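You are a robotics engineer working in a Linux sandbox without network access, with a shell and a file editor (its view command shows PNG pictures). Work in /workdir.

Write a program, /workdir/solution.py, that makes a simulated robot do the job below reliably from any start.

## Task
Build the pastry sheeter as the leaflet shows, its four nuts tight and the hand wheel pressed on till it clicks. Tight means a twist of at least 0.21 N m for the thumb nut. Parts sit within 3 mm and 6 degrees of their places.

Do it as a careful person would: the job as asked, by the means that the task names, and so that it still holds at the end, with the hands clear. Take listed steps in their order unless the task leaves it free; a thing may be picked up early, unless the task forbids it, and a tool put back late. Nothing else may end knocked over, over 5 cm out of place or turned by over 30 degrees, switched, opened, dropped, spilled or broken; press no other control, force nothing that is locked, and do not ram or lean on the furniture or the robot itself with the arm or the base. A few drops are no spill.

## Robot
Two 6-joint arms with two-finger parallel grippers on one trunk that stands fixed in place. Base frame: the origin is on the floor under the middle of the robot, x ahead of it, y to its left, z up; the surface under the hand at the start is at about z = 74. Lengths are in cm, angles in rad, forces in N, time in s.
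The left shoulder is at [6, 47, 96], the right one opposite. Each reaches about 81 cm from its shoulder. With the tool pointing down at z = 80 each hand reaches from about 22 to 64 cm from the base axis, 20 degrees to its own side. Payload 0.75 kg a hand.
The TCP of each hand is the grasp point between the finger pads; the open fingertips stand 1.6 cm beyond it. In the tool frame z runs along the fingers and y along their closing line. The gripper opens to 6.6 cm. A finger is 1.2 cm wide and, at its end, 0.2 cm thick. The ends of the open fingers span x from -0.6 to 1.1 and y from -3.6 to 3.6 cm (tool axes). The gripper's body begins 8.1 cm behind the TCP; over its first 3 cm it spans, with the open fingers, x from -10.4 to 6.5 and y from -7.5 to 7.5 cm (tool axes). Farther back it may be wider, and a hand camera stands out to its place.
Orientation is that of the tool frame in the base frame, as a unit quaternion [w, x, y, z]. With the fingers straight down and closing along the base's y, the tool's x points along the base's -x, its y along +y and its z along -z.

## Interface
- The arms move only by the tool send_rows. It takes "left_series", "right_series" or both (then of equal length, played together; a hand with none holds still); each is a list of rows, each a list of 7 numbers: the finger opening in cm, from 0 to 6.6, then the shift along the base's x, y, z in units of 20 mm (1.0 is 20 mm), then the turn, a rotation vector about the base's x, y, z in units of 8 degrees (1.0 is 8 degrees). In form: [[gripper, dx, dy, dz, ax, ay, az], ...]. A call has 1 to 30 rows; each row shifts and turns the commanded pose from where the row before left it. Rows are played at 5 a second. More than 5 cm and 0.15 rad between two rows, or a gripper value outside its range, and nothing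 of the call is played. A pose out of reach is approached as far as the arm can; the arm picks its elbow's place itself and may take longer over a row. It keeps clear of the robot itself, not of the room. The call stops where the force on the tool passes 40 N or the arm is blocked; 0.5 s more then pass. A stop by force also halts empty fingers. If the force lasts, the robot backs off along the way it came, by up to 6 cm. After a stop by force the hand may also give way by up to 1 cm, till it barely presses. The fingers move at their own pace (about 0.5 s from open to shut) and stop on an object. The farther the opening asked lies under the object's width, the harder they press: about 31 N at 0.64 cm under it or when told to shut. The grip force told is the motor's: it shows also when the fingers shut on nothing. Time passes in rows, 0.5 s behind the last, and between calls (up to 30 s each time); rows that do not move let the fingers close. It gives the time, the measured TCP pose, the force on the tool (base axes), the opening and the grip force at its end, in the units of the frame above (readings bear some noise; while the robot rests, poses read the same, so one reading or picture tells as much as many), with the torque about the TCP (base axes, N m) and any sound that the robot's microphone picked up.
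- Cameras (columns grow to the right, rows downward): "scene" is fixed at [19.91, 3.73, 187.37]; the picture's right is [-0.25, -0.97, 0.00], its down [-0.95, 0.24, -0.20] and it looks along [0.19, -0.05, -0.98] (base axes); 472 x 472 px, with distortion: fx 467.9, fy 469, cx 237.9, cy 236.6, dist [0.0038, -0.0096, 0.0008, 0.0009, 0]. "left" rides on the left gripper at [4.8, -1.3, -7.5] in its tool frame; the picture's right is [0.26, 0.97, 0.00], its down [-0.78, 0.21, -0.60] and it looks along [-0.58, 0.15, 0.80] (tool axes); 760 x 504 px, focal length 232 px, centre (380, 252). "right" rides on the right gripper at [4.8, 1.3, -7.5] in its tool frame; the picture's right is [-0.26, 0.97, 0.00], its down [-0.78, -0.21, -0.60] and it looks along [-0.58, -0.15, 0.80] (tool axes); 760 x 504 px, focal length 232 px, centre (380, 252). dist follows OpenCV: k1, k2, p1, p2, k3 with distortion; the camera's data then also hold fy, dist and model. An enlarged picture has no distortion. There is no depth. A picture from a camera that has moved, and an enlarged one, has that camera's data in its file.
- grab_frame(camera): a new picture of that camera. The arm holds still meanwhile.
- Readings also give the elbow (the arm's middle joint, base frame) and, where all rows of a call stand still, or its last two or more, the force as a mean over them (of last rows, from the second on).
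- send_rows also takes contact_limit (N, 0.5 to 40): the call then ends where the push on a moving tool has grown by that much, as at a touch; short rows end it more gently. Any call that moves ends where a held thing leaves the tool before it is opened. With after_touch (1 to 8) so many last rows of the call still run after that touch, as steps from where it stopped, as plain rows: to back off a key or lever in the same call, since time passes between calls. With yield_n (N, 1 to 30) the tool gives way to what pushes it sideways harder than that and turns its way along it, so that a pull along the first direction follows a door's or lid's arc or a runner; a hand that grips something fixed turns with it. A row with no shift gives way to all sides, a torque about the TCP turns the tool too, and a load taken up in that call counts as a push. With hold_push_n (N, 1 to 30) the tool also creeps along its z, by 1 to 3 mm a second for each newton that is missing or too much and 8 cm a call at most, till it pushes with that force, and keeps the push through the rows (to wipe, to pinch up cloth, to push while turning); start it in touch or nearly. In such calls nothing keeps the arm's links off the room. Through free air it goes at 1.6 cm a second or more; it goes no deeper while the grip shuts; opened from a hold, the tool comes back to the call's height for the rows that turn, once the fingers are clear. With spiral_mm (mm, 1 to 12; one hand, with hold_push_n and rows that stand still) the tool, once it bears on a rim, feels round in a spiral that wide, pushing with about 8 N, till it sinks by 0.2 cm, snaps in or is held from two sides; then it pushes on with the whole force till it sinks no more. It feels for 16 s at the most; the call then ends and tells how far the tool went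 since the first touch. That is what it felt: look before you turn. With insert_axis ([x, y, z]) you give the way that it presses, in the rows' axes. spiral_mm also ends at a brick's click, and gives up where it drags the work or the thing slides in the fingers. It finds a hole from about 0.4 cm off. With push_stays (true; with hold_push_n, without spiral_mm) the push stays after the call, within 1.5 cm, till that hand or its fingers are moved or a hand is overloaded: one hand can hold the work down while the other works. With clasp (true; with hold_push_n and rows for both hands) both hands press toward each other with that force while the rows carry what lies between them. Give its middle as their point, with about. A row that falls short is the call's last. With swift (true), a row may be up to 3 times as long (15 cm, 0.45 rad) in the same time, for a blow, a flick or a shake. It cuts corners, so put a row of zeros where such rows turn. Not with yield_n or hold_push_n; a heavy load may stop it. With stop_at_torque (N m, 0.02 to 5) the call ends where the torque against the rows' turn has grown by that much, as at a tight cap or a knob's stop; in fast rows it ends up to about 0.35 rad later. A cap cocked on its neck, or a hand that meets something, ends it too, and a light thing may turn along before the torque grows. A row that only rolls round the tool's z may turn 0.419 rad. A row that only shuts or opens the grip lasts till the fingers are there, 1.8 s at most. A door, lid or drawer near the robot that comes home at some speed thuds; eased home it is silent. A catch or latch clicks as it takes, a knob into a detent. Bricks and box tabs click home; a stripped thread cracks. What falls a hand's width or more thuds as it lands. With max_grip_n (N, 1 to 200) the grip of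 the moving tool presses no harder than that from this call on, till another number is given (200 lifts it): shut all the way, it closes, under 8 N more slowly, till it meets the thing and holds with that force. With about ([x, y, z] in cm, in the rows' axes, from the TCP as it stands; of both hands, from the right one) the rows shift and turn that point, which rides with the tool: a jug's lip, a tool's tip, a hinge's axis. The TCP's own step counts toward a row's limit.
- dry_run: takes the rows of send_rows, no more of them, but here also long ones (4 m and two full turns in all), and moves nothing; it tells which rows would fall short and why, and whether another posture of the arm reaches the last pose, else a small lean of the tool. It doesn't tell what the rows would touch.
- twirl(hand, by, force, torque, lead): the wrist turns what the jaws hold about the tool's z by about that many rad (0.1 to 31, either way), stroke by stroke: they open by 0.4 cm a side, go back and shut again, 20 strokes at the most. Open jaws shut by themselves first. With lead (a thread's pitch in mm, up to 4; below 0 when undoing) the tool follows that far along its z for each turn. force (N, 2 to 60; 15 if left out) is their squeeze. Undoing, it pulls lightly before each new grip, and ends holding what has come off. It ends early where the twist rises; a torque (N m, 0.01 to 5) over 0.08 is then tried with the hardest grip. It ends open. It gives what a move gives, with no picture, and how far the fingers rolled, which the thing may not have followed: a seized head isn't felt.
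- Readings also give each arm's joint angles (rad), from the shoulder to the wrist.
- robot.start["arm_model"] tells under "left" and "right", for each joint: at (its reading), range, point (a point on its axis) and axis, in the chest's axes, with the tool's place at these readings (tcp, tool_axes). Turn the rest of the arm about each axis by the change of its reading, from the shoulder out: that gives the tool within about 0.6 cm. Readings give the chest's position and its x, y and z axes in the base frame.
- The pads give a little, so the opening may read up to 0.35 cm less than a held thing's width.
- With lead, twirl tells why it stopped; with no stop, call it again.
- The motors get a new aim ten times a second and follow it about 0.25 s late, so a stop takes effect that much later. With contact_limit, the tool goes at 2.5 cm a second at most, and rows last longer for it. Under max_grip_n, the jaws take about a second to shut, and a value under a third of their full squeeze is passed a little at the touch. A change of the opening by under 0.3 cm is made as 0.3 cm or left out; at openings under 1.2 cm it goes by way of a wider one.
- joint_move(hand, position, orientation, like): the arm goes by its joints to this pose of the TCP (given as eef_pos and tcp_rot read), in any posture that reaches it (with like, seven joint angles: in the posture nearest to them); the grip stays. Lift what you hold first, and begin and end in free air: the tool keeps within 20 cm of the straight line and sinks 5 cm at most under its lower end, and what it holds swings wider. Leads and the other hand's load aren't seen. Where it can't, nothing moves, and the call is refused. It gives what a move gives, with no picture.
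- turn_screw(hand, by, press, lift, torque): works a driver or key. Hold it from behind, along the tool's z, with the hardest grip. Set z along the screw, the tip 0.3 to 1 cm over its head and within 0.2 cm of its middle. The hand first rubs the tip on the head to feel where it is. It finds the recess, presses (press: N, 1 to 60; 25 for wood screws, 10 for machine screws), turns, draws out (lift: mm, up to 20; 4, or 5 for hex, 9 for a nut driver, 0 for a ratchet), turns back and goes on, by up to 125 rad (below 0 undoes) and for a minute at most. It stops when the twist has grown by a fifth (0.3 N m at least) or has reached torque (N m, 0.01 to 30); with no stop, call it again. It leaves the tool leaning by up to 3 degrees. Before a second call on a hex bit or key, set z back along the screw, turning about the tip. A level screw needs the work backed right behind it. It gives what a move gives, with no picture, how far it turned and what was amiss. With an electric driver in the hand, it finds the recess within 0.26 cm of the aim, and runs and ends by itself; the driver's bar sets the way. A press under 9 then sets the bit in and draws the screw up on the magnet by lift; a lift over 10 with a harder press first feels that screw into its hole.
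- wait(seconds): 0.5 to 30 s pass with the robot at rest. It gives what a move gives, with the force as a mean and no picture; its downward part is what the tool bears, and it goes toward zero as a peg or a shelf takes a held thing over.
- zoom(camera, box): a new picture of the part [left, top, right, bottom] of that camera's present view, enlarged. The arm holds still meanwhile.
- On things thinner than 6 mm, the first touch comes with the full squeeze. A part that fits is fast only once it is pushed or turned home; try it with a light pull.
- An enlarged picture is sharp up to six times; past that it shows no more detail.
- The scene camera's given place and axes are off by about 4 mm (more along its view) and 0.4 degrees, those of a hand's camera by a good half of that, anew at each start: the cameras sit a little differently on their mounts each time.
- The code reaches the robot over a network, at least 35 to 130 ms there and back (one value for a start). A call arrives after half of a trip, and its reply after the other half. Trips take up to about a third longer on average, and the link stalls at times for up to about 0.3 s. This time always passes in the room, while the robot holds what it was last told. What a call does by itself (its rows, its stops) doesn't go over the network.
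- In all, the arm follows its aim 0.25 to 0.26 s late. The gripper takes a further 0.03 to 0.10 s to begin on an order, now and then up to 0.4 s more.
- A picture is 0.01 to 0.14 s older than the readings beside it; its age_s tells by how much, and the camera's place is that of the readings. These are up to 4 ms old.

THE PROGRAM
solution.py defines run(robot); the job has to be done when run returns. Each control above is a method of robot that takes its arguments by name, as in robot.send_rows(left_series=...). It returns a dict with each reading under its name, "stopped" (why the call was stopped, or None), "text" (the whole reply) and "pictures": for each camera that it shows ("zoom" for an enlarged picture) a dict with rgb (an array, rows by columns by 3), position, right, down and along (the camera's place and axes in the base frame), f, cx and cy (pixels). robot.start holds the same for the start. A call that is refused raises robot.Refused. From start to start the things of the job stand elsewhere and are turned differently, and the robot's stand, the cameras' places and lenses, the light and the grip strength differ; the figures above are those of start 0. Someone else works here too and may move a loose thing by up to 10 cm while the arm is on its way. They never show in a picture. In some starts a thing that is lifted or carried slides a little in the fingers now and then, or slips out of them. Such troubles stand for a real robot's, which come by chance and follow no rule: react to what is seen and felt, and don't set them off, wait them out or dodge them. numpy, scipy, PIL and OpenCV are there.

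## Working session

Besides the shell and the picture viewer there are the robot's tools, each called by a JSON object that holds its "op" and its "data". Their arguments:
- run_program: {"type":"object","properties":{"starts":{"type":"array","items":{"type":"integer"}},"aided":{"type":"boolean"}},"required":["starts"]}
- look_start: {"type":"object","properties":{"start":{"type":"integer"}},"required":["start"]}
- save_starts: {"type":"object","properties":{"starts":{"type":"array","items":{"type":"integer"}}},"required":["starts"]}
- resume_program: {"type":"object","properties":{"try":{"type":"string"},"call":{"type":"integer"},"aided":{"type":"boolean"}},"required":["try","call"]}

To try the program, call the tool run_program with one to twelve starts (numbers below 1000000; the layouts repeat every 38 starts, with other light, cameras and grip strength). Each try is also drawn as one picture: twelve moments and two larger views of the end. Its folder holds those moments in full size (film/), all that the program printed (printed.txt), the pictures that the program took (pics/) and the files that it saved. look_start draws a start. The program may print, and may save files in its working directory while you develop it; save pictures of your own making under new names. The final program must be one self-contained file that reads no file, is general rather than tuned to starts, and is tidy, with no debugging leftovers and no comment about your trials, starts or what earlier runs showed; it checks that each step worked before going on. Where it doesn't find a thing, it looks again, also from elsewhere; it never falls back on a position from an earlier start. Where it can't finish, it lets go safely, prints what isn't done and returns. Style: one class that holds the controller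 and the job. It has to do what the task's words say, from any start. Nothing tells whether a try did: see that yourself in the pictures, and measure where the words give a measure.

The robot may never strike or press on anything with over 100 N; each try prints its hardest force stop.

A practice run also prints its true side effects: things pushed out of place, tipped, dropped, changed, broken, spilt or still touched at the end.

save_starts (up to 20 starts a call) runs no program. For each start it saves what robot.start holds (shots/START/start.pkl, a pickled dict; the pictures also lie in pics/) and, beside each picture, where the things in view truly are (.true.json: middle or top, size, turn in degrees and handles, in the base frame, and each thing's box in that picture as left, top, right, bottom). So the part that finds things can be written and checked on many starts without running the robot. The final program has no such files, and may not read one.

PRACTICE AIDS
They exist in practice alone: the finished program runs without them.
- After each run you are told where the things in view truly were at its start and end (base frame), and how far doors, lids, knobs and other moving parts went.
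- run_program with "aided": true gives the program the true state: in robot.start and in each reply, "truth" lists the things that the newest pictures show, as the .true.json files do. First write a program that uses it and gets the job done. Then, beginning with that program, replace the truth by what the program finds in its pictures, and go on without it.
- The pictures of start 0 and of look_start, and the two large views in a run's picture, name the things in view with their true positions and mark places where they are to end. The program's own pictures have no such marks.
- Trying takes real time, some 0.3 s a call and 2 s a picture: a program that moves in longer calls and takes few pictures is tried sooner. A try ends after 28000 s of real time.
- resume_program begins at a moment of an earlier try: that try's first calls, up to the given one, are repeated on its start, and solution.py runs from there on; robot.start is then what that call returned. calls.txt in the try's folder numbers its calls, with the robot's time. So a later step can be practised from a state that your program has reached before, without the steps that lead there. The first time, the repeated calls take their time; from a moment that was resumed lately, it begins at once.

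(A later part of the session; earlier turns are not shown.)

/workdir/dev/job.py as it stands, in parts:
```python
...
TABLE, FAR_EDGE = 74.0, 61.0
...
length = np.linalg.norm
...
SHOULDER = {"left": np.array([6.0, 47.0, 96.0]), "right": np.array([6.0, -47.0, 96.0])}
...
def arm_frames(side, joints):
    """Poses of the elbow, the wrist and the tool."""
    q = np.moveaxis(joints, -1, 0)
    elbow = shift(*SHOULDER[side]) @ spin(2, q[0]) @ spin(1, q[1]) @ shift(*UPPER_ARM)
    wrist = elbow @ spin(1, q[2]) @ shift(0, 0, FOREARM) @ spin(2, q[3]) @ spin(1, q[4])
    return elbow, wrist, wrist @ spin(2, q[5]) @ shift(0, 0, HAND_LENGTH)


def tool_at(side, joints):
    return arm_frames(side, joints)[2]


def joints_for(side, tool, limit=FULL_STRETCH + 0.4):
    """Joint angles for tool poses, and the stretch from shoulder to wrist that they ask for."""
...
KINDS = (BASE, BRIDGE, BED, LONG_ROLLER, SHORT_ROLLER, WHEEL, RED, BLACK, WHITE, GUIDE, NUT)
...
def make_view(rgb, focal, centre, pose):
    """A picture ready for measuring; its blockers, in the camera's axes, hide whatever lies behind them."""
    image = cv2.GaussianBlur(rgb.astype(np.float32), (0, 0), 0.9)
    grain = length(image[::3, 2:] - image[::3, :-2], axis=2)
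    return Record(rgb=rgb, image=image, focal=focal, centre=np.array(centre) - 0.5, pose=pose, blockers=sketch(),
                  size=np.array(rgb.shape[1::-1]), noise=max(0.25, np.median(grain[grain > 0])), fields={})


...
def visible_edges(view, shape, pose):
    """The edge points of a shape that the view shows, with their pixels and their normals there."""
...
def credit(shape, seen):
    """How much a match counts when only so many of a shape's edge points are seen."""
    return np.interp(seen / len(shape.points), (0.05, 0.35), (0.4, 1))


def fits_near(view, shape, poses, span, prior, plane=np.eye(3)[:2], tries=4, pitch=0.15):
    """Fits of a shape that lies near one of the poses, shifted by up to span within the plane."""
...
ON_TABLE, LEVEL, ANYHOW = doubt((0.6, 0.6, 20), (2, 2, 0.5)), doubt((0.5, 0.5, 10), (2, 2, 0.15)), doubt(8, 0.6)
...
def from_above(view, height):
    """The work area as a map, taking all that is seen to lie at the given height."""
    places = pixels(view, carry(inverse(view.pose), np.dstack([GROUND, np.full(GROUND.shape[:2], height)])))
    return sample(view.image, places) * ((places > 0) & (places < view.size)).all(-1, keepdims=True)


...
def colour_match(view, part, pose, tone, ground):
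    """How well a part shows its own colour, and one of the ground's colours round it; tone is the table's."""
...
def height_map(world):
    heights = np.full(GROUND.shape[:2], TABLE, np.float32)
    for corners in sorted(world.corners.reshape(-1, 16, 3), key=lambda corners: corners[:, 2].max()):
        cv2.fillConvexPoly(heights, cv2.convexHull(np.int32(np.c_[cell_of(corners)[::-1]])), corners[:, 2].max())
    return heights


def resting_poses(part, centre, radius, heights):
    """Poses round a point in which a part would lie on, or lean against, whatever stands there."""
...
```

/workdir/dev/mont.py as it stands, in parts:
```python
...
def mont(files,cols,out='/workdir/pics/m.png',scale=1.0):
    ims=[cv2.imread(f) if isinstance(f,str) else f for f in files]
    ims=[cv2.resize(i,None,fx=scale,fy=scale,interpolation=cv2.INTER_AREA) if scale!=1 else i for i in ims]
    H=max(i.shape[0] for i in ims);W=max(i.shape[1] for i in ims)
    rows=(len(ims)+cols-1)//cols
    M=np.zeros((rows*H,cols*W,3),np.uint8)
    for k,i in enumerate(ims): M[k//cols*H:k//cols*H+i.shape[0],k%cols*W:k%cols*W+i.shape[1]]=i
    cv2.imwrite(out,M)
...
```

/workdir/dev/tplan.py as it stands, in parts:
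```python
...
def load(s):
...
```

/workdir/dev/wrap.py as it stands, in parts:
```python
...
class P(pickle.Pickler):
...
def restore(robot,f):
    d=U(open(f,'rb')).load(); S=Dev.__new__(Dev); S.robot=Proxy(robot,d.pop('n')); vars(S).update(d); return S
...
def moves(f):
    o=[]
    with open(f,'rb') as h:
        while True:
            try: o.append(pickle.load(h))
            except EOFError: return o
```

```bash
cd /workdir && cat dev/wrap.py dev/main_drop.py dev/main_flow.py dev/sub.py dev/ev.sh dev/lg.sh
```

```text
import sys,pickle,time,os,json,traceback,functools; sys.path.insert(0,'/workdir/dev')
import job
from job import *
np.set_printoptions(precision=2,suppress=True,linewidth=220)
class Proxy:
    def __init__(s,r,n=0): s.r=r; s.n=n; s.start=r.start; s.Refused=r.Refused; s.fmax=0
    def __getattr__(s,k):
        f=getattr(s.r,k)
        def g(**a):
            s.n+=1; o=f(**a)
            if o.get('stopped'): print('   STOP',s.n,k,o['stopped'][:100])
            t=o.get('text','')
            if 'short by' in t and k!='dry_run': print('   SHORT',s.n,t[t.find('(row'):t.find('(row')+90].split('\n')[0])
            for l in t.splitlines():
                if any(w in l.lower() for w in ('sound','heard','click','thud','crack')): print('   HEARD',s.n,l[:150])
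            return o
        return g
OBJ=list(KINDS)+list(SEATS)
class P(pickle.Pickler):
    def persistent_id(s,o):
        if isinstance(o,Record):
            for i,x in enumerate(OBJ):
                if x is o: return i
class U(pickle.Unpickler):
    def persistent_load(s,i): return OBJ[i]
def save(S,tag):
    d={k:v for k,v in vars(S).items() if k!='robot'}; d['n']=S.robot.n
    P(open(f'state_{S.robot.n:04d}_{tag}.pkl','wb')).dump(d)
def restore(robot,f):
    d=U(open(f,'rb')).load(); S=Dev.__new__(Dev); S.robot=Proxy(robot,d.pop('n')); vars(S).update(d); return S
def desc(g):
    z=g.pose[:3,2]; return '%+.1f/%+.0f%s'%(carry(g.pose,PAD[None])[0,0],np.degrees(np.arcsin(np.clip(z[0] if abs(z[1])<.05 else np.hypot(*z[:2]),-1,1))),('*' if g.width==5.4 else '')+('' if g.final else '~'))
def vec(a,b):
    v=to_vector(inverse(a)@b); return 'mm%s deg%s'%((v[3:]*10).round(1),np.degrees(v[:3]).round(1))
def overlay(view,shape,pose,name):
    im=np.ascontiguousarray(view.rgb[:,:,::-1].clip(0,255).astype(np.uint8))
    for p in visible_edges(view,shape,pose).places: cv2.circle(im,(int(round(p[0]*8)),int(round(p[1]*8))),7,(255,0,255),-1,cv2.LINE_AA,3)
    os.makedirs('ov',exist_ok=True); cv2.imwrite(f'ov/{name}.jpg',im)
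CUR=[None]; T0=time.time()
_locate=job.locate
def locate_(view,shape,poses,*a,**k):
    f=_locate(view,shape,poses,*a,**k); S=CUR[0]; who=sys._getframe(1).f_code.co_name
    if getattr(view,'hand',None) and who not in('recognise','thread_left'):
        name=next((k.name for k in KINDS if k.shape is shape),'?')
        print('    %d %s %s sc %.2f n %d %s'%(S.robot.n,who,name[:9],f.score,f.seen,vec(poses[0],f.pose)))
        overlay(view,shape,f.pose,'%04d_%s'%(S.robot.n,who))
        if os.path.exists('/workdir/dev/keepviews'):
            pickle.dump((view.rgb,view.focal,view.centre+.5,view.pose,view.blockers,name,poses,a,k,f.pose),open('ov/%04d.pkl'%S.robot.n,'wb'))
    return f
job.locate=locate_
_make_out=job.make_out
def make_out_(view,part,centre,radius,world):
    t=time.process_time(); f=_make_out(view,part,centre,radius,world); S=CUR[0]
    if S:
        print('    %d MAKE_OUT %s r%.0f sc %.2f n %d at %s up %.0f/%.0f %.0fs'%(S.robot.n,part.name[:9],radius,f.score,f.seen,f.pose[:3,3].round(1),*np.degrees(np.arccos(f.pose[2,[2,0]])),time.process_time()-t))
        overlay(view,part.shape,f.pose,'%04d_make_out'%S.robot.n)
        pickle.dump((view.rgb,view.focal,view.centre+.5,view.pose,view.blockers,part.name,centre,radius,world),open('ov/%04d_mo.pkl'%S.robot.n,'wb'))
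    return f
job.make_out=make_out_
class Dev(Sheeter):
    def log(s,*a): print('%d m%.0f'%(s.robot.n,(time.time()-T0)/60),*a,flush=True)
    def send(s,hand,aims,**k):
        a0,q0=hand.aim.copy(),s.joints(hand)
        try: super().send(hand,aims,**k)
        finally:
            with open('moves.pkl','ab') as f: pickle.dump(dict(n=s.robot.n,side=hand.side,a0=a0,q0=q0,aims=np.array(aims),q=s.joints(hand),F=s.reading[hand.side+'_wrist_force'],T=s.reading[hand.side+'_wrist_torque'],held=hand.part and hand.part.kind.name,who=[sys._getframe(i).f_code.co_name for i in (1,2,3,4)],t=s.reading['clock']),f)
    def scene_view(s):
        v=super().scene_view(); pickle.dump((v.rgb.clip(0,255).astype(np.uint8),v.focal,v.centre+.5,v.pose),open('scene_%04d.pkl'%s.robot.n,'wb')); return v
    def survey(s):
        before=list(s.parts); super().survey(); s.log('survey',' '.join('%s(%.0f,%.0f)%s'%(p.kind.name[:2]+p.kind.name.split()[-1][:2],*p.pose[:2,3],('?%.0f'%p.doubt if p.doubt else '')+('r%.0f'%np.degrees(np.arccos(min(1,p.pose[2,2]))) if p.stray else '')) for p in s.parts if not p.seat and not any(p is q for q in before)))
    def adjust(s):
        m=super().adjust(); s._m=m; return m
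    def calibrate(s):
        try: super().calibrate()
        finally:
            s.log('calib base',s.base[:2,3],'yaw %.1f'%np.degrees(np.arctan2(*s.base[1::-1,0])),'misfit',getattr(s,'_m',np.zeros(0)).round(1),'scene',s.scene_error[:2,3])
            for h in s.hands: print('   ',h.side,np.degrees(h.offsets),vec(np.eye(4),h.skew))
    def plan(s,parts,seat,**k):
        t=time.process_time(); p=super().plan(parts,seat,**k)
        s.log('plan',seat.kind.name,'%.0fs'%(time.process_time()-t),p and 'cost %.1f %s %s %s'%(p.cost,p.hand.side,desc(p.grasp),'' if not p.meeting else 'via %s %s'%(p.meeting.pose[:3,3].round(),desc(p.meeting.take) if p.meeting.taker else 'table')))
        return p
    def settle(s,hand,goal,*a,**k):
        n=s.robot.n; super().settle(hand,goal,*a,**k); print('    %d settle %d %s'%(s.robot.n,s.robot.n-n,vec(goal,s.tool(hand))))
    def slide(s,hand,goal,*a,**k):
        super().slide(hand,goal,*a,**k)
        if sys._getframe(1).f_code.co_name not in('settle','let_go'): print('    %d slide %s F%s d%.1f'%(s.robot.n,(step_between(goal,s.tool(hand))[3:]*10).round(1),np.round(s.reading[hand.side+'_wrist_force']),joints_for(hand.side,goal)[1]))
    def set_jaws(s,hand,o,*a):
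        super().set_jaws(hand,o,*a)
        if o==0: print('    %d shut %.2f'%(s.robot.n,s.width(hand)))
    def mount(s,seat):
        save(s,'s%d'%[x is seat for x in SEATS].index(True)); return super().mount(seat)
    def seek(s,hand,way,*a):
        t=s.tool(hand); super().seek(hand,way,*a); print('    %d SEEK %s %s'%(s.robot.n,(step_between(t,s.tool(hand))[3:]*10).round(1),np.degrees(step_between(t,s.tool(hand))[:3]).round(1)))
    def screw(s,stroke,nut,twists,step):
        n=len(twists); r=super().screw(stroke,nut,twists,step)
        print('    %d SCREW %s lean %.0f arc %.1f left %.1f -> %.1f peak %.2f w%.2f |'%(s.robot.n,stroke.hand.side[0],np.degrees(np.arcsin(np.hypot(*stroke.grasp[:2,2]))),stroke.arc,10*(nut.pose[2,3]-86.9),*r,s.width(stroke.hand)),' '.join('%.0f'%(100*t) for t in twists[n:])); return r
    def tighten(s,nut):
        save(s,'tighten'); super().tighten(nut)
    def recover(s):
        s.log('RECOVER',[s.width(h) for h in s.hands]); super().recover(); save(s,'rec')
def begin(robot):
    sys.stdout=open("log.txt","w",buffering=1)
    f='/workdir/dev/resume.txt'; path=open(f).read().strip() if os.path.exists(f) else ''
    S=restore(robot,path) if path else Dev(Proxy(robot)); CUR[0]=S; return S,bool(path)
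def moves(f):
    o=[]
    with open(f,'rb') as h:
        while True:
            try: o.append(pickle.load(h))
            except EOFError: return o
import os; os.environ['OMP_NUM_THREADS']=os.environ['OPENBLAS_NUM_THREADS']='1'
import sys; sys.path.insert(0,'/workdir/dev')
from wrap import *
P_DROP=0.45
class Dropper(Dev):
    due=None
    def send(s,hand,aims,**k):
        who=[f.name for f in traceback.extract_stack()]
        if hand.part and s.due is not None and ('travel' in who or who[-4]=='pick' and 'slide' in who) and 'recover' not in who:
            if len(aims)>s.due:
                n,s.due=s.due,None
                if n: super().send(hand,aims[:n])
                s.log('INJECT',hand.part.kind.name,(s.held_pose(hand)[:3,3]-(0,0,74)).round(),'base',carry(inverse(s.base),s.held_pose(hand)[None,:3,3])[0].round())
                hand.opening=min(6.6,s.width(hand)+.7); super().send(hand,[hand.aim]*2); s.set_jaws(hand,0.0); super().send(hand,[hand.aim]*4)
                raise RuntimeError('injected')
            s.due-=len(aims)
        super().send(hand,aims,**k)
def run(robot):
    s,resumed=begin(robot); s.__class__=Dropper; rng=np.random.default_rng(int(time.time()*1e3)%10**6)
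    try:
        s.get_ready(); save(s,'surveyed'); s.persist(s.fetch_ahead)
        for seat in SEATS[:13]+SEATS[17:]+SEATS[13:17]:
            s.due=int(3+rng.exponential(14)) if rng.random()<P_DROP else None
            try: s.persist(s.mount,seat)
            except (RuntimeError,LookupError) as e:
                s.log('FAILED seat',seat.kind.name,repr(e))
                if seat.kind.name not in('dough guide','hand wheel') or any(h.part for h in s.hands): raise
        save(s,'end'); s.log('DONE cpu %.0f'%time.process_time())
    except Exception: traceback.print_exc(file=sys.stdout); s.log('FAILED cpu %.0f'%time.process_time())
import os; os.environ['OMP_NUM_THREADS']=os.environ['OPENBLAS_NUM_THREADS']='1'
import sys; sys.path.insert(0,'/workdir/dev')
from wrap import *
def run(robot):
    s,resumed=begin(robot)
    try:
        if not resumed:
            s.get_ready(); save(s,'surveyed')
        if not any(p.seat for p in s.parts): s.persist(s.fetch_ahead)
        s.assemble()
        save(s,'end'); s.log('DONE cpu %.0f'%time.process_time())
    except Exception: traceback.print_exc(file=sys.stdout); s.log('FAILED cpu %.0f'%time.process_time())
def sub(p,*pairs):
    p='/workdir/src/'+p if '/' not in p else p
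    s=open(p).read()
    for a,b in pairs:
        if isinstance(a,tuple):
            i=s.index(a[0]); j=s.index(a[1],i) if a[1] else len(s); s=s[:i]+b+s[j:]
        else:
            assert a in s,(p,a); s=s.replace(a,b)
    open(p,'w').write(s)
#!/bin/sh
for d in /workdir/runs/$1*; do echo "== $(basename $d)"; grep 'trouble\|HEARD\|STOP\|SHORT\|SEEK\|DONE\|FAILED\|Error\|INJECT\|MAKE_OUT\|survey.*r[0-9]' $d/log.txt | grep -v 'sank and bears\|raise \|injected\|thud\|trouble: stopped' | sed 's/send_rows stopped in//; s/  */ /g; s/; the commanded.*//' | cut -c1-${2:-110} | uniq -c | sed 's/^ *1 *//' | head -${3:-30}; done
#!/bin/sh
# compact log: lg.sh run [grep-v pattern] [tail]
grep -v '^ *\(File\|\^\|~\|self\.\|s\.\|try\|n=\|super\|raise\|save\|return\|Traceback\|if k\)' /workdir/runs/$1*/log.txt | grep -v "${2:-ZZZ}" | cut -c1-160 | tail -n ${3:-60}
```

```bash
cd /workdir && export OMP_NUM_THREADS=1 OPENBLAS_NUM_THREADS=1 && ls runs | tail -12 && ls runs/037_start15 | head -60 | tr '\n' ' ' && cat dev/mock.py && cat dev/mont.py && ls shots | tr '\n' ' '
```

```text
032_start14
033_start14
034_start14
035_start14
036_start0
036_start5
036_start7
036_start8
037_start1
037_start15
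037_start16
037_start17
calls.txt film film.png log.txt moves.pkl ov pics printed.txt scene_0013.pkl scene_0057.pkl scene_0213.pkl scene_0229.pkl scene_0261.pkl scene_0280.pkl scene_0299.pkl scene_0315.pkl scene_0333.pkl scene_0356.pkl scene_0378.pkl solution.py state_0057_s0.pkl state_0057_surveyed.pkl state_0080_s1.pkl state_0108_s2.pkl state_0164_s3.pkl state_0186_s4.pkl state_0215_rec.pkl state_0215_s4.pkl state_0231_rec.pkl state_0231_s4.pkl state_0263_rec.pkl state_0263_s4.pkl state_0282_rec.pkl state_0282_s4.pkl state_0301_rec.pkl state_0301_s4.pkl state_0317_rec.pkl state_0317_s4.pkl state_0335_rec.pkl state_0335_s4.pkl state_0358_rec.pkl state_0358_s4.pkl state_0380_rec.pkl state_0380_s4.pkl from tplan import *
import job
job.joint_play=lambda *a:(np.zeros(6),np.zeros(6))
def nm(k): return k.name[:2]+k.name.split()[-1][:2]
def desc(g):
    z=g.pose[:3,2]; return '%+.1f/%+.0f%s'%(carry(g.pose,PAD[None])[0,0],np.degrees(np.arcsin(np.clip(z[0] if abs(z[1])<.05 else np.hypot(*z[:2]),-1,1))),('*' if abs(g.pose[0,1])>.7 else '')+('' if g.final else '~'))
class Mock(Sheeter):
    def joints(s,h): return h.aim.copy()
    def width(s,h): return h.grasp.width if h.part else h.opening
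    def send(s,h,aims,**k):
        A=np.array(aims); d=joints_for(h.side,tool_at(h.side,A))[1]; s.dmax=max(s.dmax,d.max()); s.calls+=(len(A)+29)//30; s.rows+=len(A)
        if (A<JOINT_LIMITS[0]-.25).any() or (A>JOINT_LIMITS[1]+.12).any(): s.out.append('LIM%s'%np.flatnonzero(((A<JOINT_LIMITS[0]-.25)|(A>JOINT_LIMITS[1]+.12)).any(0)))
        h.aim=A[-1]
    def seek(s,h,way,force=6): s.reading={'text':'heard: snap'}
    def grips(s,*a): return True
    def sight(s,h,part,span): part.unsure=False
    def feel(s,h):
        g=h.grasp
        if g.square is not None and SQUARE: h.grasp=Record(**{**vars(g),'pose':g.square})
        h.grasp.cost=0.0; h.part.pose=s.tool(h)@inverse(h.grasp.pose)
    def sight_base(s,*a): return Record(pose=s.base,score=1,seen=200)
    def check_seated(s,*a): pass
    def survey(s):
        for h in s.hands: s.park(h)
    def search(s,k): pass
    def lose(s,part,why): raise RuntimeError(why+" (%.0f,%.0f)"%tuple(part.pose[:2,3]))
    def take_command(s,*a): pass
    def pick(s,h,part,pose,g):
        s.out.append('%s%s%s'%('>A' if s.holder(part) else '',h.side[0],desc(g))); super().pick(h,part,pose,g)
    def set_down(s,h,spot,*a,**k): s.out.append('>T(%.0f,%.0f%s)'%(*spot.pose[:2,3],'' if spot.pose[2,2]>.9 else ' r%.0f'%np.degrees(np.arccos(spot.pose[2,2])))); super().set_down(h,spot,*a,**k)
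    def line_up(s,h,seat):
        t,f=super().line_up(h,seat); z=(t@inverse(h.grasp.pose))[:3,2]@(s.base@seat.pose)[:3,2]
        if z<.999 and (seat.kind is BED or seat.kind is GUIDE): s.out.append('tilt%.0f'%np.degrees(np.arccos(z)))
        return t,f
    def plan(s,*a,**k):
        p=super().plan(*a,**k)
        if p: s.cost=max(s.cost,p.cost)
        return p
    def tighten(s,nut):
        foot=shift(*nut.pose[:2,3],TABLE+THREAD_FOOT); world=join(*(moved(sh,T) for sh,T in s.standing() if T is not nut.pose))
        st=max((best_stroke(h,foot,world) for h in s.hands),key=lambda x:x.worth)
        if not st.worth: raise RuntimeError('no stroke')
        lean=np.degrees(np.arccos(-st.grasp[2,2]))
        if lean>15 or st.arc<1: s.out.append('STROKE%.0f/%.1f'%(lean,st.arc)); s.cost=max(s.cost,15)
        nut.fast=True
SQUARE=True
def make(n):
    S=load(n%100); rng=np.random.default_rng(n); S.__class__=Mock
    for h in S.hands:
        h.offsets=np.radians(rng.normal(size=6)*(.4,.4,.4,2.3,2.3,2.3))*(n>=100); h.aim=S.posture(h,S.parking(h))
    for p in S.parts: p.fast=False; p.relays=0; p.stray=False
    small=[p for p in S.parts if p.kind.stand is None and p.kind is not BRIDGE]
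    kinds=[k for k in (NUT,WHEEL,GUIDE,BLACK,RED,WHITE) for _ in range(k.count-sum(p.kind is k for p in S.parts))]
    if n>=100:
        for i in rng.choice(len(small),4,replace=False): S.forget(small[i]); kinds.append(small[i].kind)
    for k in kinds:
        P=S.free_spots(k,np.eye(4)); d=np.min([length((P[:,:3,3]-x)[:,:2],axis=1) for x in SHOULDER.values()],0)
        P=P[(d<69)&(P[:,0,3]>25)&(P[:,1,3]<S.base[1,3]+20)&(P[:,1,3]>S.base[1,3]-45)]
        S.parts.append(Record(kind=k,pose=P[rng.integers(len(P))]@turn(2,rng.uniform(-5,5)),seat=None,doubt=0.0,unsure=False,stray=False,fast=False,relays=0))
    S.calls=S.rows=0; return S
def step(S,name,f,*a):
    S.out=[]; S.cost=0; S.dmax=0; t=time.time(); ok=True
    try: f(*a)
    except RuntimeError as e:
        S.out.append('FAIL '+str(e)[:40]); ok=False
        for h in S.hands: h.part=h.grasp=None; h.aim=S.posture(h,S.parking(h))
    t=time.time()-t
    if not ok or '@' in name or S.cost>SHOW or S.dmax>59.3 or t>15 or any(x.startswith('LIM') for x in S.out): S.lines.append('%s c%.0f %s%s%s'%(name,S.cost,' '.join(S.out[:7]+S.out[7:][-1:]),' d%.1f'%S.dmax if S.dmax>58.9 else '',' %.0fs'%t if t>8 else ''))
    return ok
import os
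FALL=float(os.environ.get('FALL',0)); SHOW=float(os.environ.get('SHOW',18))
def simulate(n):
    rng=np.random.default_rng(n+7); S=make(n); S.lines=[]; t0=time.time(); good=step(S,'ahead',S.fetch_ahead)
    for i,seat in enumerate(SEATS):
        tag=''
        if FALL and rng.random()<FALL:
            p=next(p for p in S.loose() if p.kind is seat.kind); St=p.kind.stances[len(p.kind.stances)>1:]; st=St[rng.integers(len(St))]
            o=p.pose[:2,3]; S.forget(p); P=S.free_spots(p.kind,st); S.parts.append(p); P=P[np.argsort(length(P[:,:2,3]-o-rng.normal(size=2)*4,axis=1))[:60]]
            p.pose=P[rng.integers(len(P))]; p.stray=p.unsure=True
            if p.kind is WHEEL: p.pose=resting_poses(WHEEL,p.pose[:3,3],0,height_map(sketch()))[30+rng.integers(30)]
            tag='@r%.0f(%.0f,%.0f)'%(np.degrees(np.arccos(st[2,2])),*p.pose[:2,3])
        if not step(S,'%d%s'%(i,nm(seat.kind))+tag,S.complete,seat):
            good=False; p=S.part_on(seat) or next(p for p in S.parts if p.kind is seat.kind and not p.seat); p.seat=seat; p.pose=S.base@seat.pose
    return '%d %s %.0fs: %s'%(n,'ok' if good else 'BAD',time.time()-t0,' | '.join(S.lines))
if __name__=='__main__':
    from multiprocessing import Pool
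    cv2.setNumThreads(1)
    ns=[n for a in sys.argv[1:] for n in (range(int(a.split('-')[0]),int(a.split('-')[-1])+1))]
    with Pool(2) as P:
        for l in P.imap(simulate,ns): print(l,flush=True)
import sys,cv2,numpy as np,glob
def mont(files,cols,out='/workdir/pics/m.png',scale=1.0):
    ims=[cv2.imread(f) if isinstance(f,str) else f for f in files]
    ims=[cv2.resize(i,None,fx=scale,fy=scale,interpolation=cv2.INTER_AREA) if scale!=1 else i for i in ims]
    H=max(i.shape[0] for i in ims);W=max(i.shape[1] for i in ims)
    rows=(len(ims)+cols-1)//cols
    M=np.zeros((rows*H,cols*W,3),np.uint8)
    for k,i in enumerate(ims): M[k//cols*H:k//cols*H+i.shape[0],k%cols*W:k%cols*W+i.shape[1]]=i
    cv2.imwrite(out,M)
if __name__=='__main__':
    mont(sys.argv[3:],int(sys.argv[1]),scale=float(sys.argv[2]))
0 1 10 11 12 13 14 15 16 17 18 19 2 3 4 5 6 7 8 9 
```

```bash
cd /workdir && export OMP_NUM_THREADS=1 OPENBLAS_NUM_THREADS=1 && cat dev/tplan.py | head -40; ls runs/*/state_*surveyed.pkl | tr '\n' ' '; cat > dev/scen.py <<'E'
from wrap import *
import glob
from mont import mont
class R: start=None; Refused=Exception
ims=[]
for d in sorted(glob.glob('../runs/03[67]*')):
    f=glob.glob(d+'/state_*surveyed.pkl')
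    if not f: continue
    S=restore(R,f[0]); n=int(f[0].split('_')[-2])
    v=make_view(*pickle.load(open(d+'/scene_%04d.pkl'%n,'rb'))); v.hand=None
    im=from_above(v,TABLE)[...,::-1].clip(0,255).astype(np.uint8).copy()
    c=cv2.findContours(S.bare.astype(np.uint8),cv2.RETR_LIST,cv2.CHAIN_APPROX_NONE)[0]; cv2.drawContours(im,c,-1,(255,0,255),1)
    ims.append(im[::-1,::-1])
mont(ims,2)
E
cd dev && python3 scen.py
```

```text
import sys,pickle,time,json,glob; sys.path.insert(0,'/workdir/dev')
from job import *
def load(s):
    import os
    f=f'/tmp/lay{s}.pkl'
    if not os.path.exists(f):
        S=load0(s); pickle.dump((S.base,S.bare,[(KINDS.index(p.kind) if 0 else [k.name for k in KINDS].index(p.kind.name),p.pose) for p in S.parts]),open(f,'wb'))
    S=Sheeter(Record(start=pickle.load(open(f'/workdir/shots/{s}/start.pkl','rb')))); S.base,S.bare,P=pickle.load(open(f,'rb'))
    S.parts=[Record(kind=KINDS[k],pose=T,seat=None,doubt=0.0,unsure=False) for k,T in P]; S.stands=[(p.kind.stand,p.pose) for p in S.parts if p.kind.stand]
    behind=np.abs(GROUND[0,:,1]-S.base[1,3])<25
    for h in S.hands: h.far_edge=max(FAR_EDGE,np.percentile((GROUND[...,0]*S.bare).max(0)[behind],10)-2)
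    return S
def load0(s):
    st=pickle.load(open(f'/workdir/shots/{s}/start.pkl','rb')); S=Sheeter(Record(start=st))
    tr=json.load(open(f'/workdir/shots/{s}/pics/000_scene.true.json'))['things']
    key={'black':BLACK,'red ':RED,'white':WHITE,'long-':LONG_ROLLER,'short':SHORT_ROLLER,'bed':BED,'guide':GUIDE,'bridge':BRIDGE,'nut':NUT,'wheel':WHEEL}
    S.base=shift(*tr[0]['centre'][:2],74)@turn(2,tr[0]['yaw'])
    for t in tr[1:]:
        k=next((v for n,v in key.items() if n in t['name']),None)
        if k is None: continue
        yaw=t['yaw']+(90 if k.name.endswith(('block','guide','roller')) else 0)
        T=shift(*t['centre'][:2],74)@k.stances[0]@turn(2,yaw)
        S.parts.append(Record(kind=k,pose=T,seat=None,doubt=0.0,unsure=False))
        if k.stand: S.stands.append((k.stand,T))
    p=st['pictures']['scene']; v=make_view(cv2.resize(p['rgb'],None,fx=3,fy=3),p['f']*3,(p['cx']*3,p['cy']*3),camera_pose(p))
    for f in glob.glob(f'/workdir/runs/0*_start{s}/scene.pkl')[-1:]: v=make_view(*pickle.load(open(f,'rb')))
    table,S.bare=counter_top(v)
    if not any(q.kind is WHEEL for q in S.parts):
        F=find(v,WHEEL,shift(0,0,74),1,table,np.ones(S.bare.shape,bool))
        if F and F[0].score>.4: S.parts.append(Record(kind=WHEEL,pose=upright(F[0].pose,74),seat=None,doubt=0.0,unsure=False))
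    F=find(v,BASE,shift(0,0,74),1,table,np.ones(S.bare.shape,bool)); E=shift(*(S.base-F[0].pose)[:2,3],0) if F else np.eye(4); v.pose=E@v.pose
    for q in S.parts:
        if q.kind is WHEEL: q.pose=E@q.pose
    free=np.ones(S.bare.shape,bool)
    for sh,T in S.standing(): free[cv2.dilate(footprint(sh,T).astype(np.uint8),np.ones((9,9)))>0]=False
    n=4-sum(q.kind is NUT for q in S.parts); table,_=counter_top(v)
    for f in find(v,NUT,shift(0,0,74),n,table,free):
        if f.score>.42: S.parts.append(Record(kind=NUT,pose=upright(f.pose,74),seat=None,doubt=0.0,unsure=False))
    S.map_table(v); return S
def desc(g):
runs/013_start19/state_0044_surveyed.pkl runs/016_start19/state_0044_surveyed.pkl runs/016_start5/state_0044_surveyed.pkl runs/017_start14/state_0044_surveyed.pkl runs/017_start17/state_0044_surveyed.pkl runs/017_start19/state_0044_surveyed.pkl runs/017_start5/state_0044_surveyed.pkl runs/022_start14/state_0060_surveyed.pkl runs/022_start17/state_0059_surveyed.pkl runs/022_start19/state_0058_surveyed.pkl runs/022_start5/state_0054_surveyed.pkl runs/023_start14/state_0060_surveyed.pkl runs/023_start15/state_0058_surveyed.pkl runs/023_start19/state_0058_surveyed.pkl runs/035_start14/state_0060_surveyed.pkl runs/036_start0/state_0059_surveyed.pkl runs/036_start5/state_0052_surveyed.pkl runs/036_start7/state_0057_surveyed.pkl runs/036_start8/state_0061_surveyed.pkl runs/037_start1/state_0058_surveyed.pkl runs/037_start15/state_0057_surveyed.pkl runs/037_start16/state_0060_surveyed.pkl runs/037_start17/state_0058_surveyed.pkl Traceback (most recent call last):
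  File "/workdir/dev/scen.py", line 10, in <module>
    v=make_view(*pickle.load(open(d+'/scene_%04d.pkl'%n,'rb'))); v.hand=None
                             ~~~~^^^^^^^^^^^^^^^^^^^^^^^^^^^^
FileNotFoundError: [Errno 2] No such file or directory: '../runs/036_start0/scene_0059.pkl'
```

View /workdir/pics/m.png

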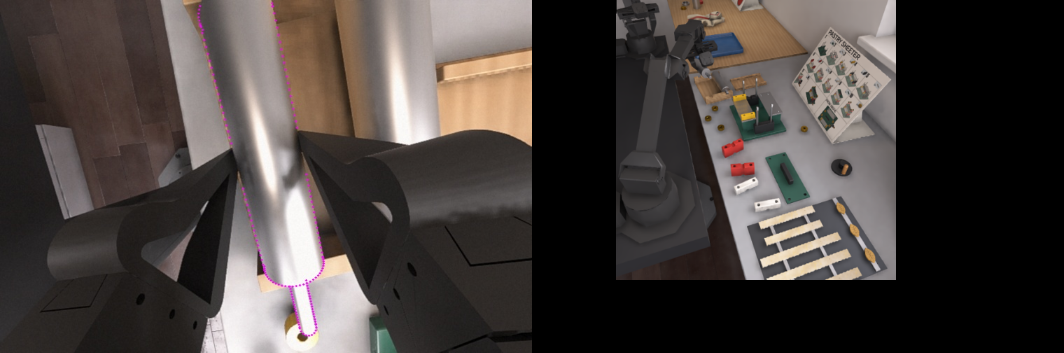

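```bash
cd /workdir/dev && export OMP_NUM_THREADS=1 OPENBLAS_NUM_THREADS=1 && ls ../runs/*/scene.pkl | tr '\n' ' '; sed -i "s|v=make_view(\*pickle.load(open(d+'/scene_%04d.pkl'%n,'rb')))|g=d+'/scene_%04d.pkl'%n; v=make_view(*pickle.load(open(g if os.path.exists(g) else d+'/scene.pkl','rb')))|" scen.py && python3 scen.py
```

```text
../runs/012_start0/scene.pkl ../runs/012_start1/scene.pkl ../runs/012_start10/scene.pkl ../runs/012_start13/scene.pkl ../runs/012_start3/scene.pkl ../runs/012_start4/scene.pkl ../runs/012_start6/scene.pkl ../runs/012_start9/scene.pkl ../runs/013_start19/scene.pkl ../runs/016_start19/scene.pkl ../runs/016_start5/scene.pkl ../runs/017_start14/scene.pkl ../runs/017_start17/scene.pkl ../runs/017_start19/scene.pkl ../runs/017_start5/scene.pkl ../runs/022_start14/scene.pkl ../runs/022_start17/scene.pkl ../runs/022_start19/scene.pkl ../runs/022_start5/scene.pkl ../runs/023_start14/scene.pkl ../runs/023_start15/scene.pkl ../runs/023_start19/scene.pkl ../runs/035_start14/scene.pkl ../runs/036_start0/scene.pkl ../runs/036_start5/scene.pkl ../runs/036_start7/scene.pkl ../runs/036_start8/scene.pkl 
```

View /workdir/pics/m.png

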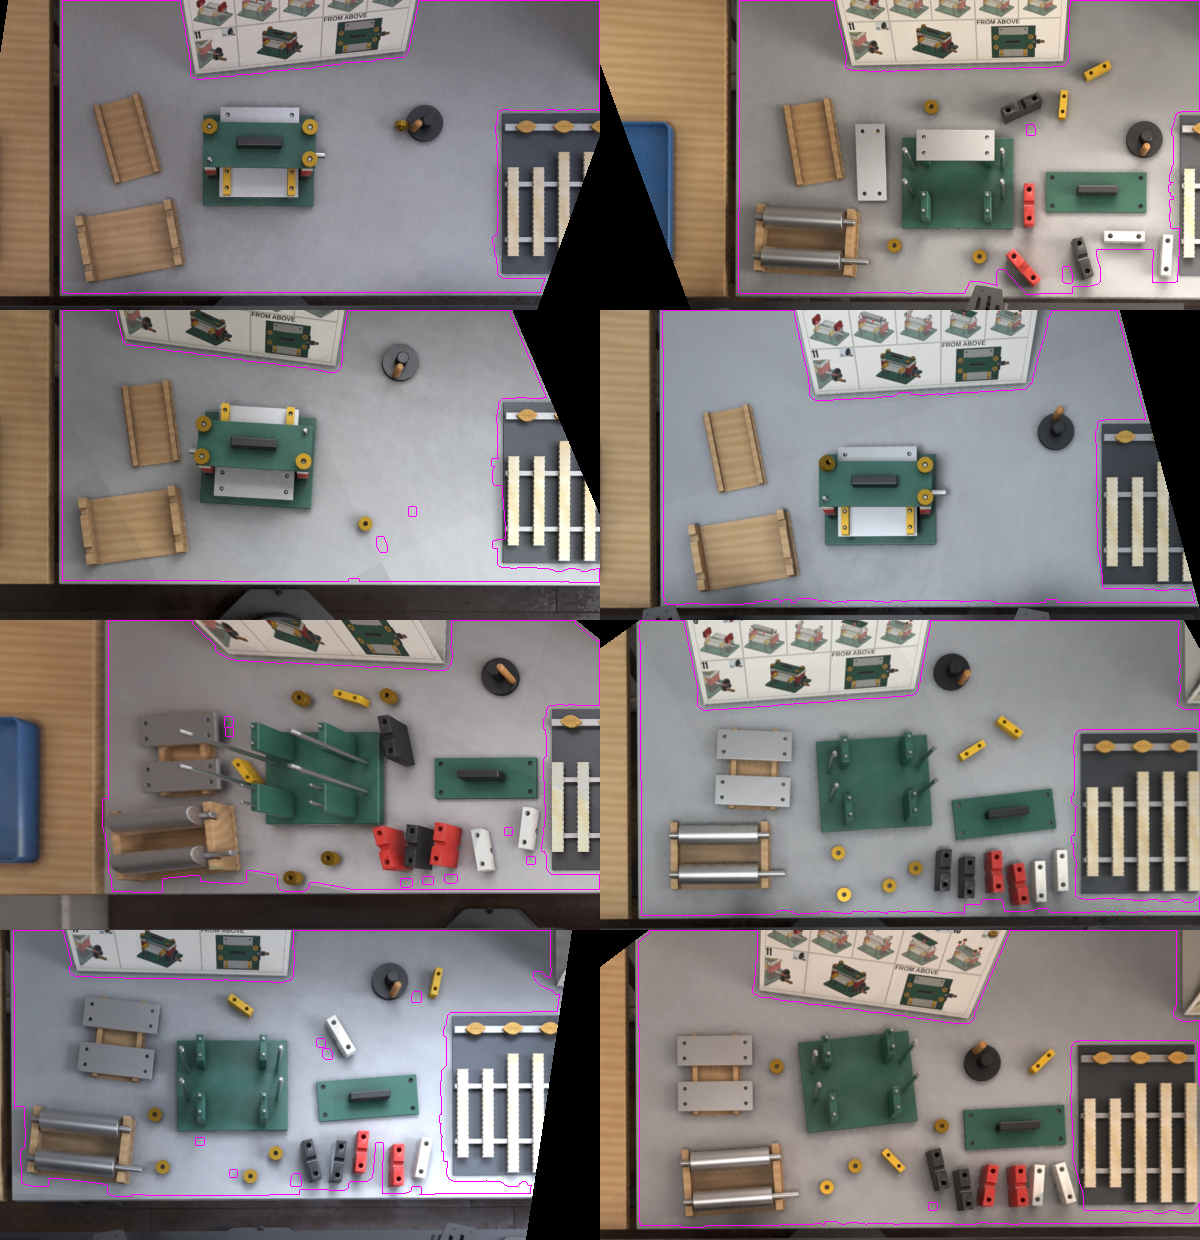

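```bash
cd /workdir/dev && export OMP_NUM_THREADS=1 OPENBLAS_NUM_THREADS=1 && cat > mo.py <<'E'
from wrap import *
import wrap,glob
def one(f):
    rgb,focal,centre,pose,blockers,name,c,radius,world=pickle.load(open(f,'rb'))
    v=make_view(rgb,focal,centre,pose); v.blockers=blockers; part=next(k for k in KINDS if k.name==name)
    heights, image = height_map(world), from_above(v, TABLE)
    bare = image[image.any(-1) & (heights == TABLE)]; tone=np.median(bare,0)
    fits = fits_near(v, part.shape, resting_poses(part, c, radius, heights), 0.85, ANYHOW, tries=24, pitch=0.4)
    return f,name,radius,tone,fits
if __name__=='__main__':
    from multiprocessing import Pool
    cv2.setNumThreads(1)
    with Pool(2) as P: R=P.map(one,sorted(glob.glob('../runs/037*/ov/*_mo.pkl')))
    pickle.dump(R,open('/tmp/mo.pkl','wb')); print(len(R))
E
time python3 mo.py; cat > mo2.py <<'E'
from wrap import *
from mont import mont
ims=[]
for f,name,radius,tone,fits in pickle.load(open('/tmp/mo.pkl','rb')):
    rgb,focal,centre,pose,blockers,name,c,radius,world=pickle.load(open(f,'rb'))
    v=make_view(rgb,focal,centre,pose); v.blockers=blockers; part=next(k for k in KINDS if k.name==name)
    b=max(fits,key=lambda x:x.score*credit(part.shape,x.seen))
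    m=colour_match(v,part,b.pose,tone,["steel","wood","green"])
    im=np.ascontiguousarray(rgb[:,:,::-1]); E=visible_edges(v,part.shape,b.pose).places
    for p in E: cv2.circle(im,(int(p[0]),int(p[1])),1,(255,0,255),-1)
    cc=E.mean(0) if len(E) else v.size/2; h=int(min(250,max(70,np.ptp(E,axis=0).max()*.7 if len(E) else 250))); cc=np.clip(cc,h,v.size-h).astype(int)
    im=cv2.resize(im[cc[1]-h:cc[1]+h,cc[0]-h:cc[0]+h],(190,190),interpolation=cv2.INTER_AREA)
    t='%s/%s %s'%(f.split('start')[1].split('/')[0],f[-11:-7].lstrip('0'),name[:2]+name.split()[-1][:2])
    for y,s in((12,t),(185,'%.2f c%.2f m%.2f'%(b.score,credit(part.shape,b.seen),m))):
        cv2.putText(im,s,(2,y),0,.45,(0,0,0),3); cv2.putText(im,s,(2,y),0,.45,(0,255,255),1)
    ims.append(im)
mont(ims,8)
E
python3 mo2.py
```

```text
62
real	1m15.695s
user	2m22.990s
sys	0m0.508s
```

View /workdir/pics/m.png

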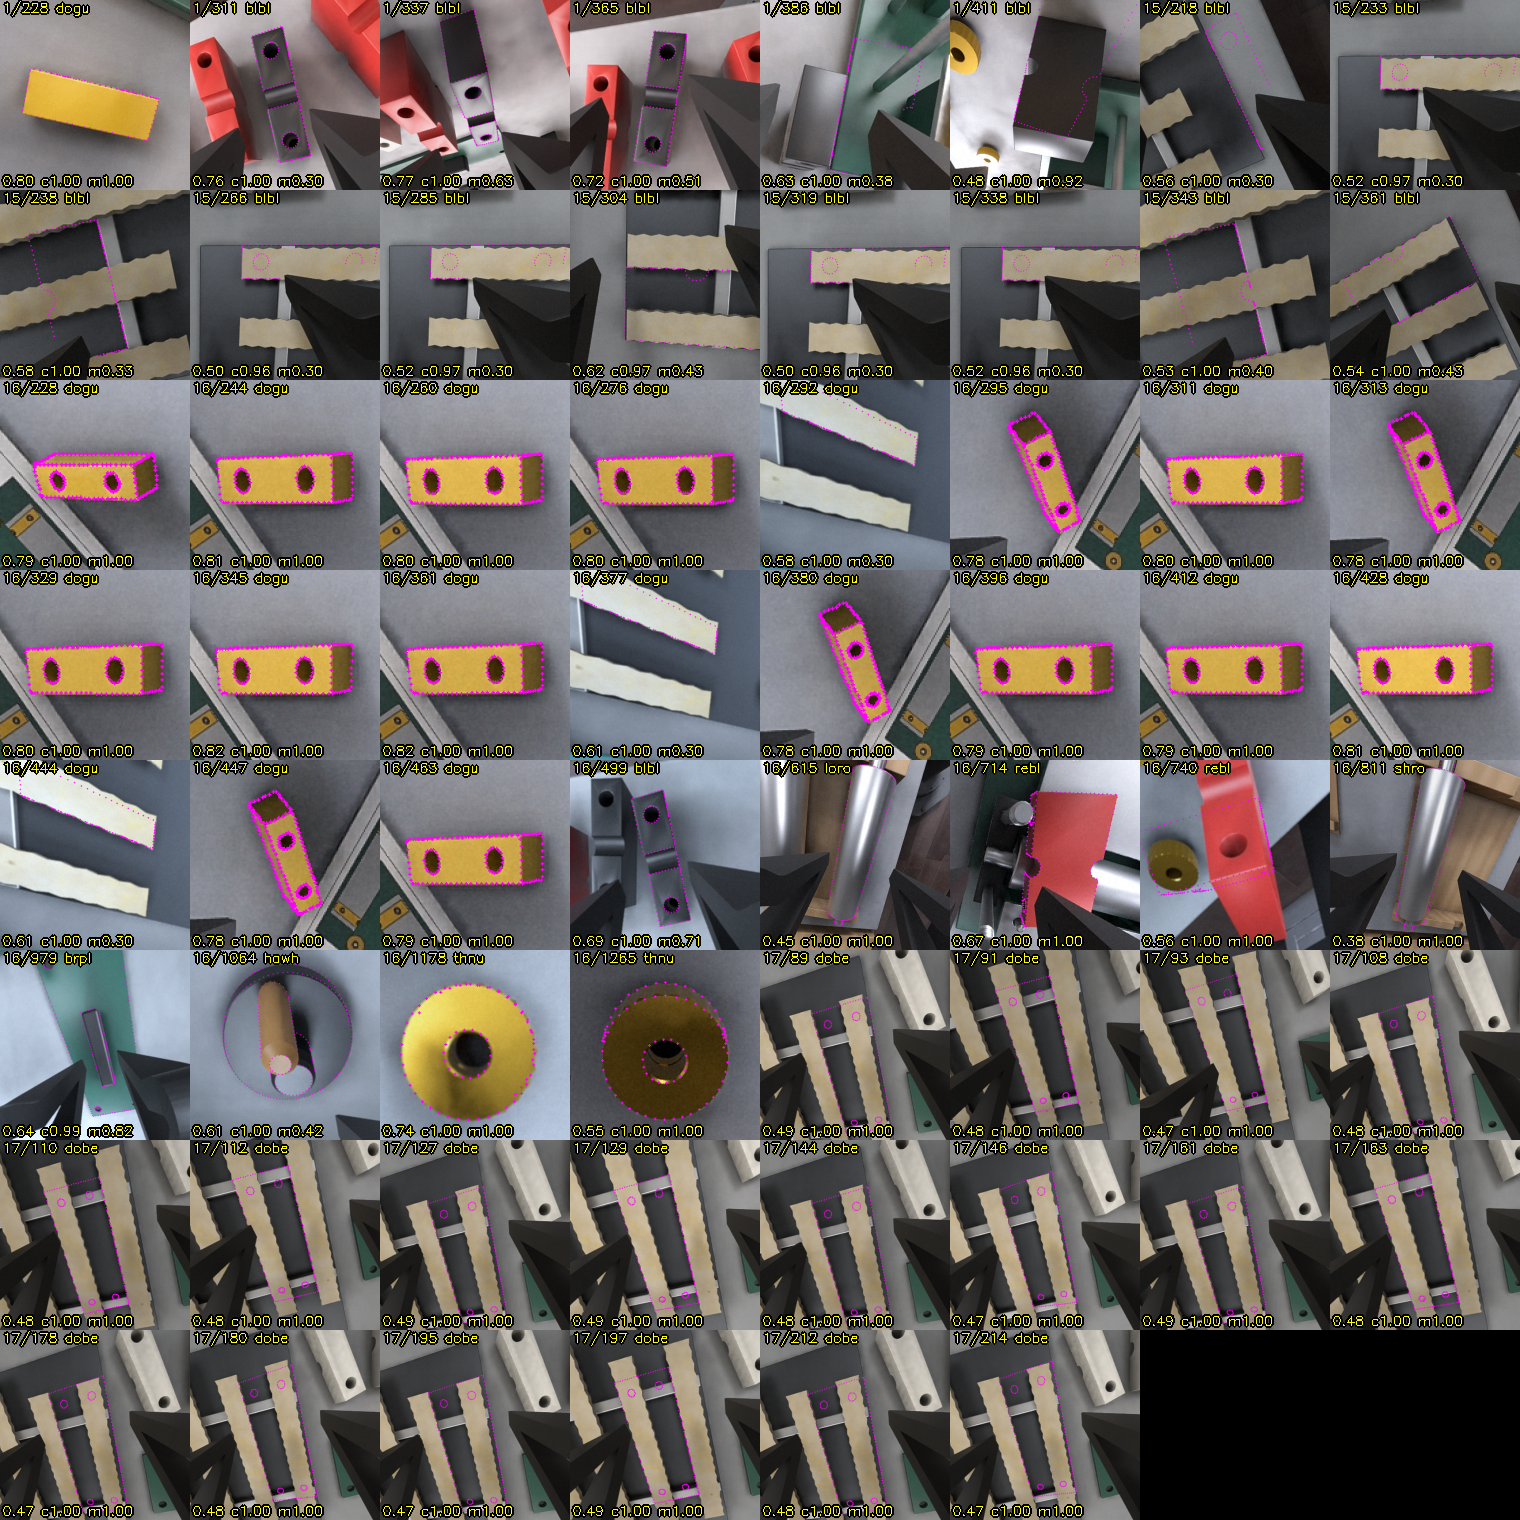

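```bash
cd /workdir/dev && export OMP_NUM_THREADS=1 OPENBLAS_NUM_THREADS=1 && cat > mom.py <<'E'
from wrap import *
import glob,collections
rows=collections.defaultdict(list)
for f in sorted(glob.glob('../runs/0[23]*/moves.pkl')):
    for m in moves(f):
        if 'a0' not in m: continue
        q=m['q']; P=[p[:3,3]-SHOULDER[m['side']] for p in arm_frames(m['side'],q)]
        e,w,t=(p[0]*np.cos(q[0])+p[1]*np.sin(q[0]) for p in P)
        z=P[2][2]+96
        da=m['aims'][-1][1]-m['a0'][1]
        if abs(da)<.02: continue
        rows[m['held'] or '-'].append((.3*e+.25*w+.09*t,t,np.sign(da),1e3*(m['aims'][-1][1]-q[1]),1e3*(q[1]-m['q0'][1]),length(m['F']),q[1],joints_for(m['side'],tool_at(m['side'],q))[1],int(f.split('/')[2][:3])*100+int(f.split('start')[1].split('/')[0]),m['n']))
for k,v in rows.items():
    v=np.array(v); up=v[(v[:,2]<0)&(v[:,4]<-5)]
    m=((-up[:,3]-8)/1.5-up[:,0])/.5/up[:,1]
    print(k,len(up),'mass est',np.percentile(m,[20,50,80]).round(2),'max M0 %.1f'%up[:,0].max())
for k,mass in (('-',0),('long-axle roller',.3),('short-axle roller',.3),('bridge plate',.2)):
    v=np.array(rows[k]); up=v[v[:,2]<0]; M=up[:,0]+.5*mass*up[:,1]
    print(k)
    for lo in range(24,42,2):
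        s=up[(M>=lo)&(M<lo+2)]
        if len(s): print('  M %d n %d lag %s moved %s F %s d %.0f'%(lo,len(s),np.percentile(-s[:,3],[10,50,90]).round(),np.percentile(-s[:,4],[10,50,90]).round(),np.percentile(s[:,5],[50,100]).round(),np.median(s[:,7])))
E
python3 mom.py; grep -n 'plan long' ../runs/037_start1/log.txt | head -3; grep -A14 -m1 'plan long' ../runs/037_start1/log.txt | cut -c1-150
```

```text
- 1030 mass est [-0.06  0.06  0.23] max M0 29.7
black block 62 mass est [0.04 0.13 0.27] max M0 28.5
dough bed 52 mass est [0.08 0.18 0.28] max M0 28.6
dough guide 45 mass est [-0.02  0.06  0.17] max M0 28.6
long-axle roller 16 mass est [0.28 0.46 0.54] max M0 28.5
red block 50 mass est [0.04 0.1  0.19] max M0 25.6
short-axle roller 13 mass est [0.37 0.45 0.56] max M0 26.4
white block 48 mass est [0.03 0.12 0.23] max M0 26.9
bridge plate 43 mass est [0.2 0.3 0.4] max M0 28.0
thumb nut 62 mass est [0.02 0.09 0.16] max M0 29.3
hand wheel 19 mass est [-0.01  0.09  0.18] max M0 28.6
-
  M 24 n 314 lag [39. 46. 52.] moved [  1.  35. 136.] F [11. 29.] d 54
  M 26 n 192 lag [40. 49. 57.] moved [-0. 27. 99.] F [16. 37.] d 57
  M 28 n 31 lag [42. 53. 61.] moved [ 0. 15. 63.] F [10. 34.] d 58
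long-axle roller
  M 24 n 3 lag [ 40.  51. 111.] moved [16. 65. 76.] F [ 9. 16.] d 42
  M 34 n 6 lag [62. 63. 66.] moved [-1. -0.  1.] F [23. 30.] d 55
  M 36 n 2 lag [39. 51. 62.] moved [-0.  0.  0.] F [17. 21.] d 56
  M 38 n 13 lag [112. 132. 255.] moved [-0. -0.  1.] F [12. 37.] d 60
short-axle roller
  M 24 n 1 lag [52. 52. 52.] moved [61. 61. 61.] F [16. 16.] d 42
  M 32 n 1 lag [71. 71. 71.] moved [1. 1. 1.] F [24. 24.] d 53
  M 34 n 8 lag [54. 64. 66.] moved [-2.  0.  4.] F [28. 32.] d 54
bridge plate
  M 24 n 1 lag [60. 60. 60.] moved [61. 61. 61.] F [20. 20.] d 42
  M 28 n 2 lag [32. 42. 53.] moved [ 25. 126. 228.] F [16. 25.] d 52
  M 30 n 9 lag [43. 55. 62.] moved [-1. 14. 53.] F [13. 29.] d 56
  M 32 n 13 lag [54. 57. 62.] moved [-1. 18. 40.] F [12. 31.] d 57
  M 34 n 2 lag [67. 68. 69.] moved [ 4. 25. 45.] F [24. 36.] d 57
287:485 m19 plan long-axle roller 3s cost 9.4 right +0.0/-30 
297:498 m19 plan long-axle roller 0s cost 5.5 right +0.1/-28 
485 m19 plan long-axle roller 3s cost 9.4 right +0.0/-30 
    491 sight long-axle sc 0.58 n 220 mm[-3.2 -0.9  1.2] deg[-0.   0.7 -0.1]
    492 slide [-1.4  0.4  0.3] F[2. 4. 6.] d56.1
    493 sight long-axle sc 0.58 n 216 mm[0.2 0.  0.2] deg[-0.   0.2 -0. ]
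    494 settle 1 mm[ 0.  -0.3  0.5] deg[ 0.2 -0.  -0.1]
    495 slide [-0.3 -0.7 -3.5] F[-2. -7.  5.] d56.0
    495 settle 0 mm[ 0.2 -0.1 -1.7] deg[ 0.3 -0.4  0.2]
    496 shut 3.93
    497 slide [ -2.   -6.2 -29.5] F[ 11.  23. -25.] d56.1
    498 feel long-axle sc 0.60 n 158 mm[-0.2 -0.6 -0.7] deg[-0.   2.  -0.1]
498 m19 plan long-axle roller 0s cost 5.5 right +0.1/-28 
   STOP 499 send_rows stopped in row 3 (right hand): the force on the tool passed its limit at 40 N (the readings are from
trouble: stopped in row 3 (right hand): the force on the tool passed its limit at 40 N (the readings are from after the stop); the commanded pose is n
499 m19 RECOVER [5.36, 3.93]
   STOP 500 send_rows stopped in row 8 (right hand): the force on the tool passed its limit at 40 N (the readings are from
```

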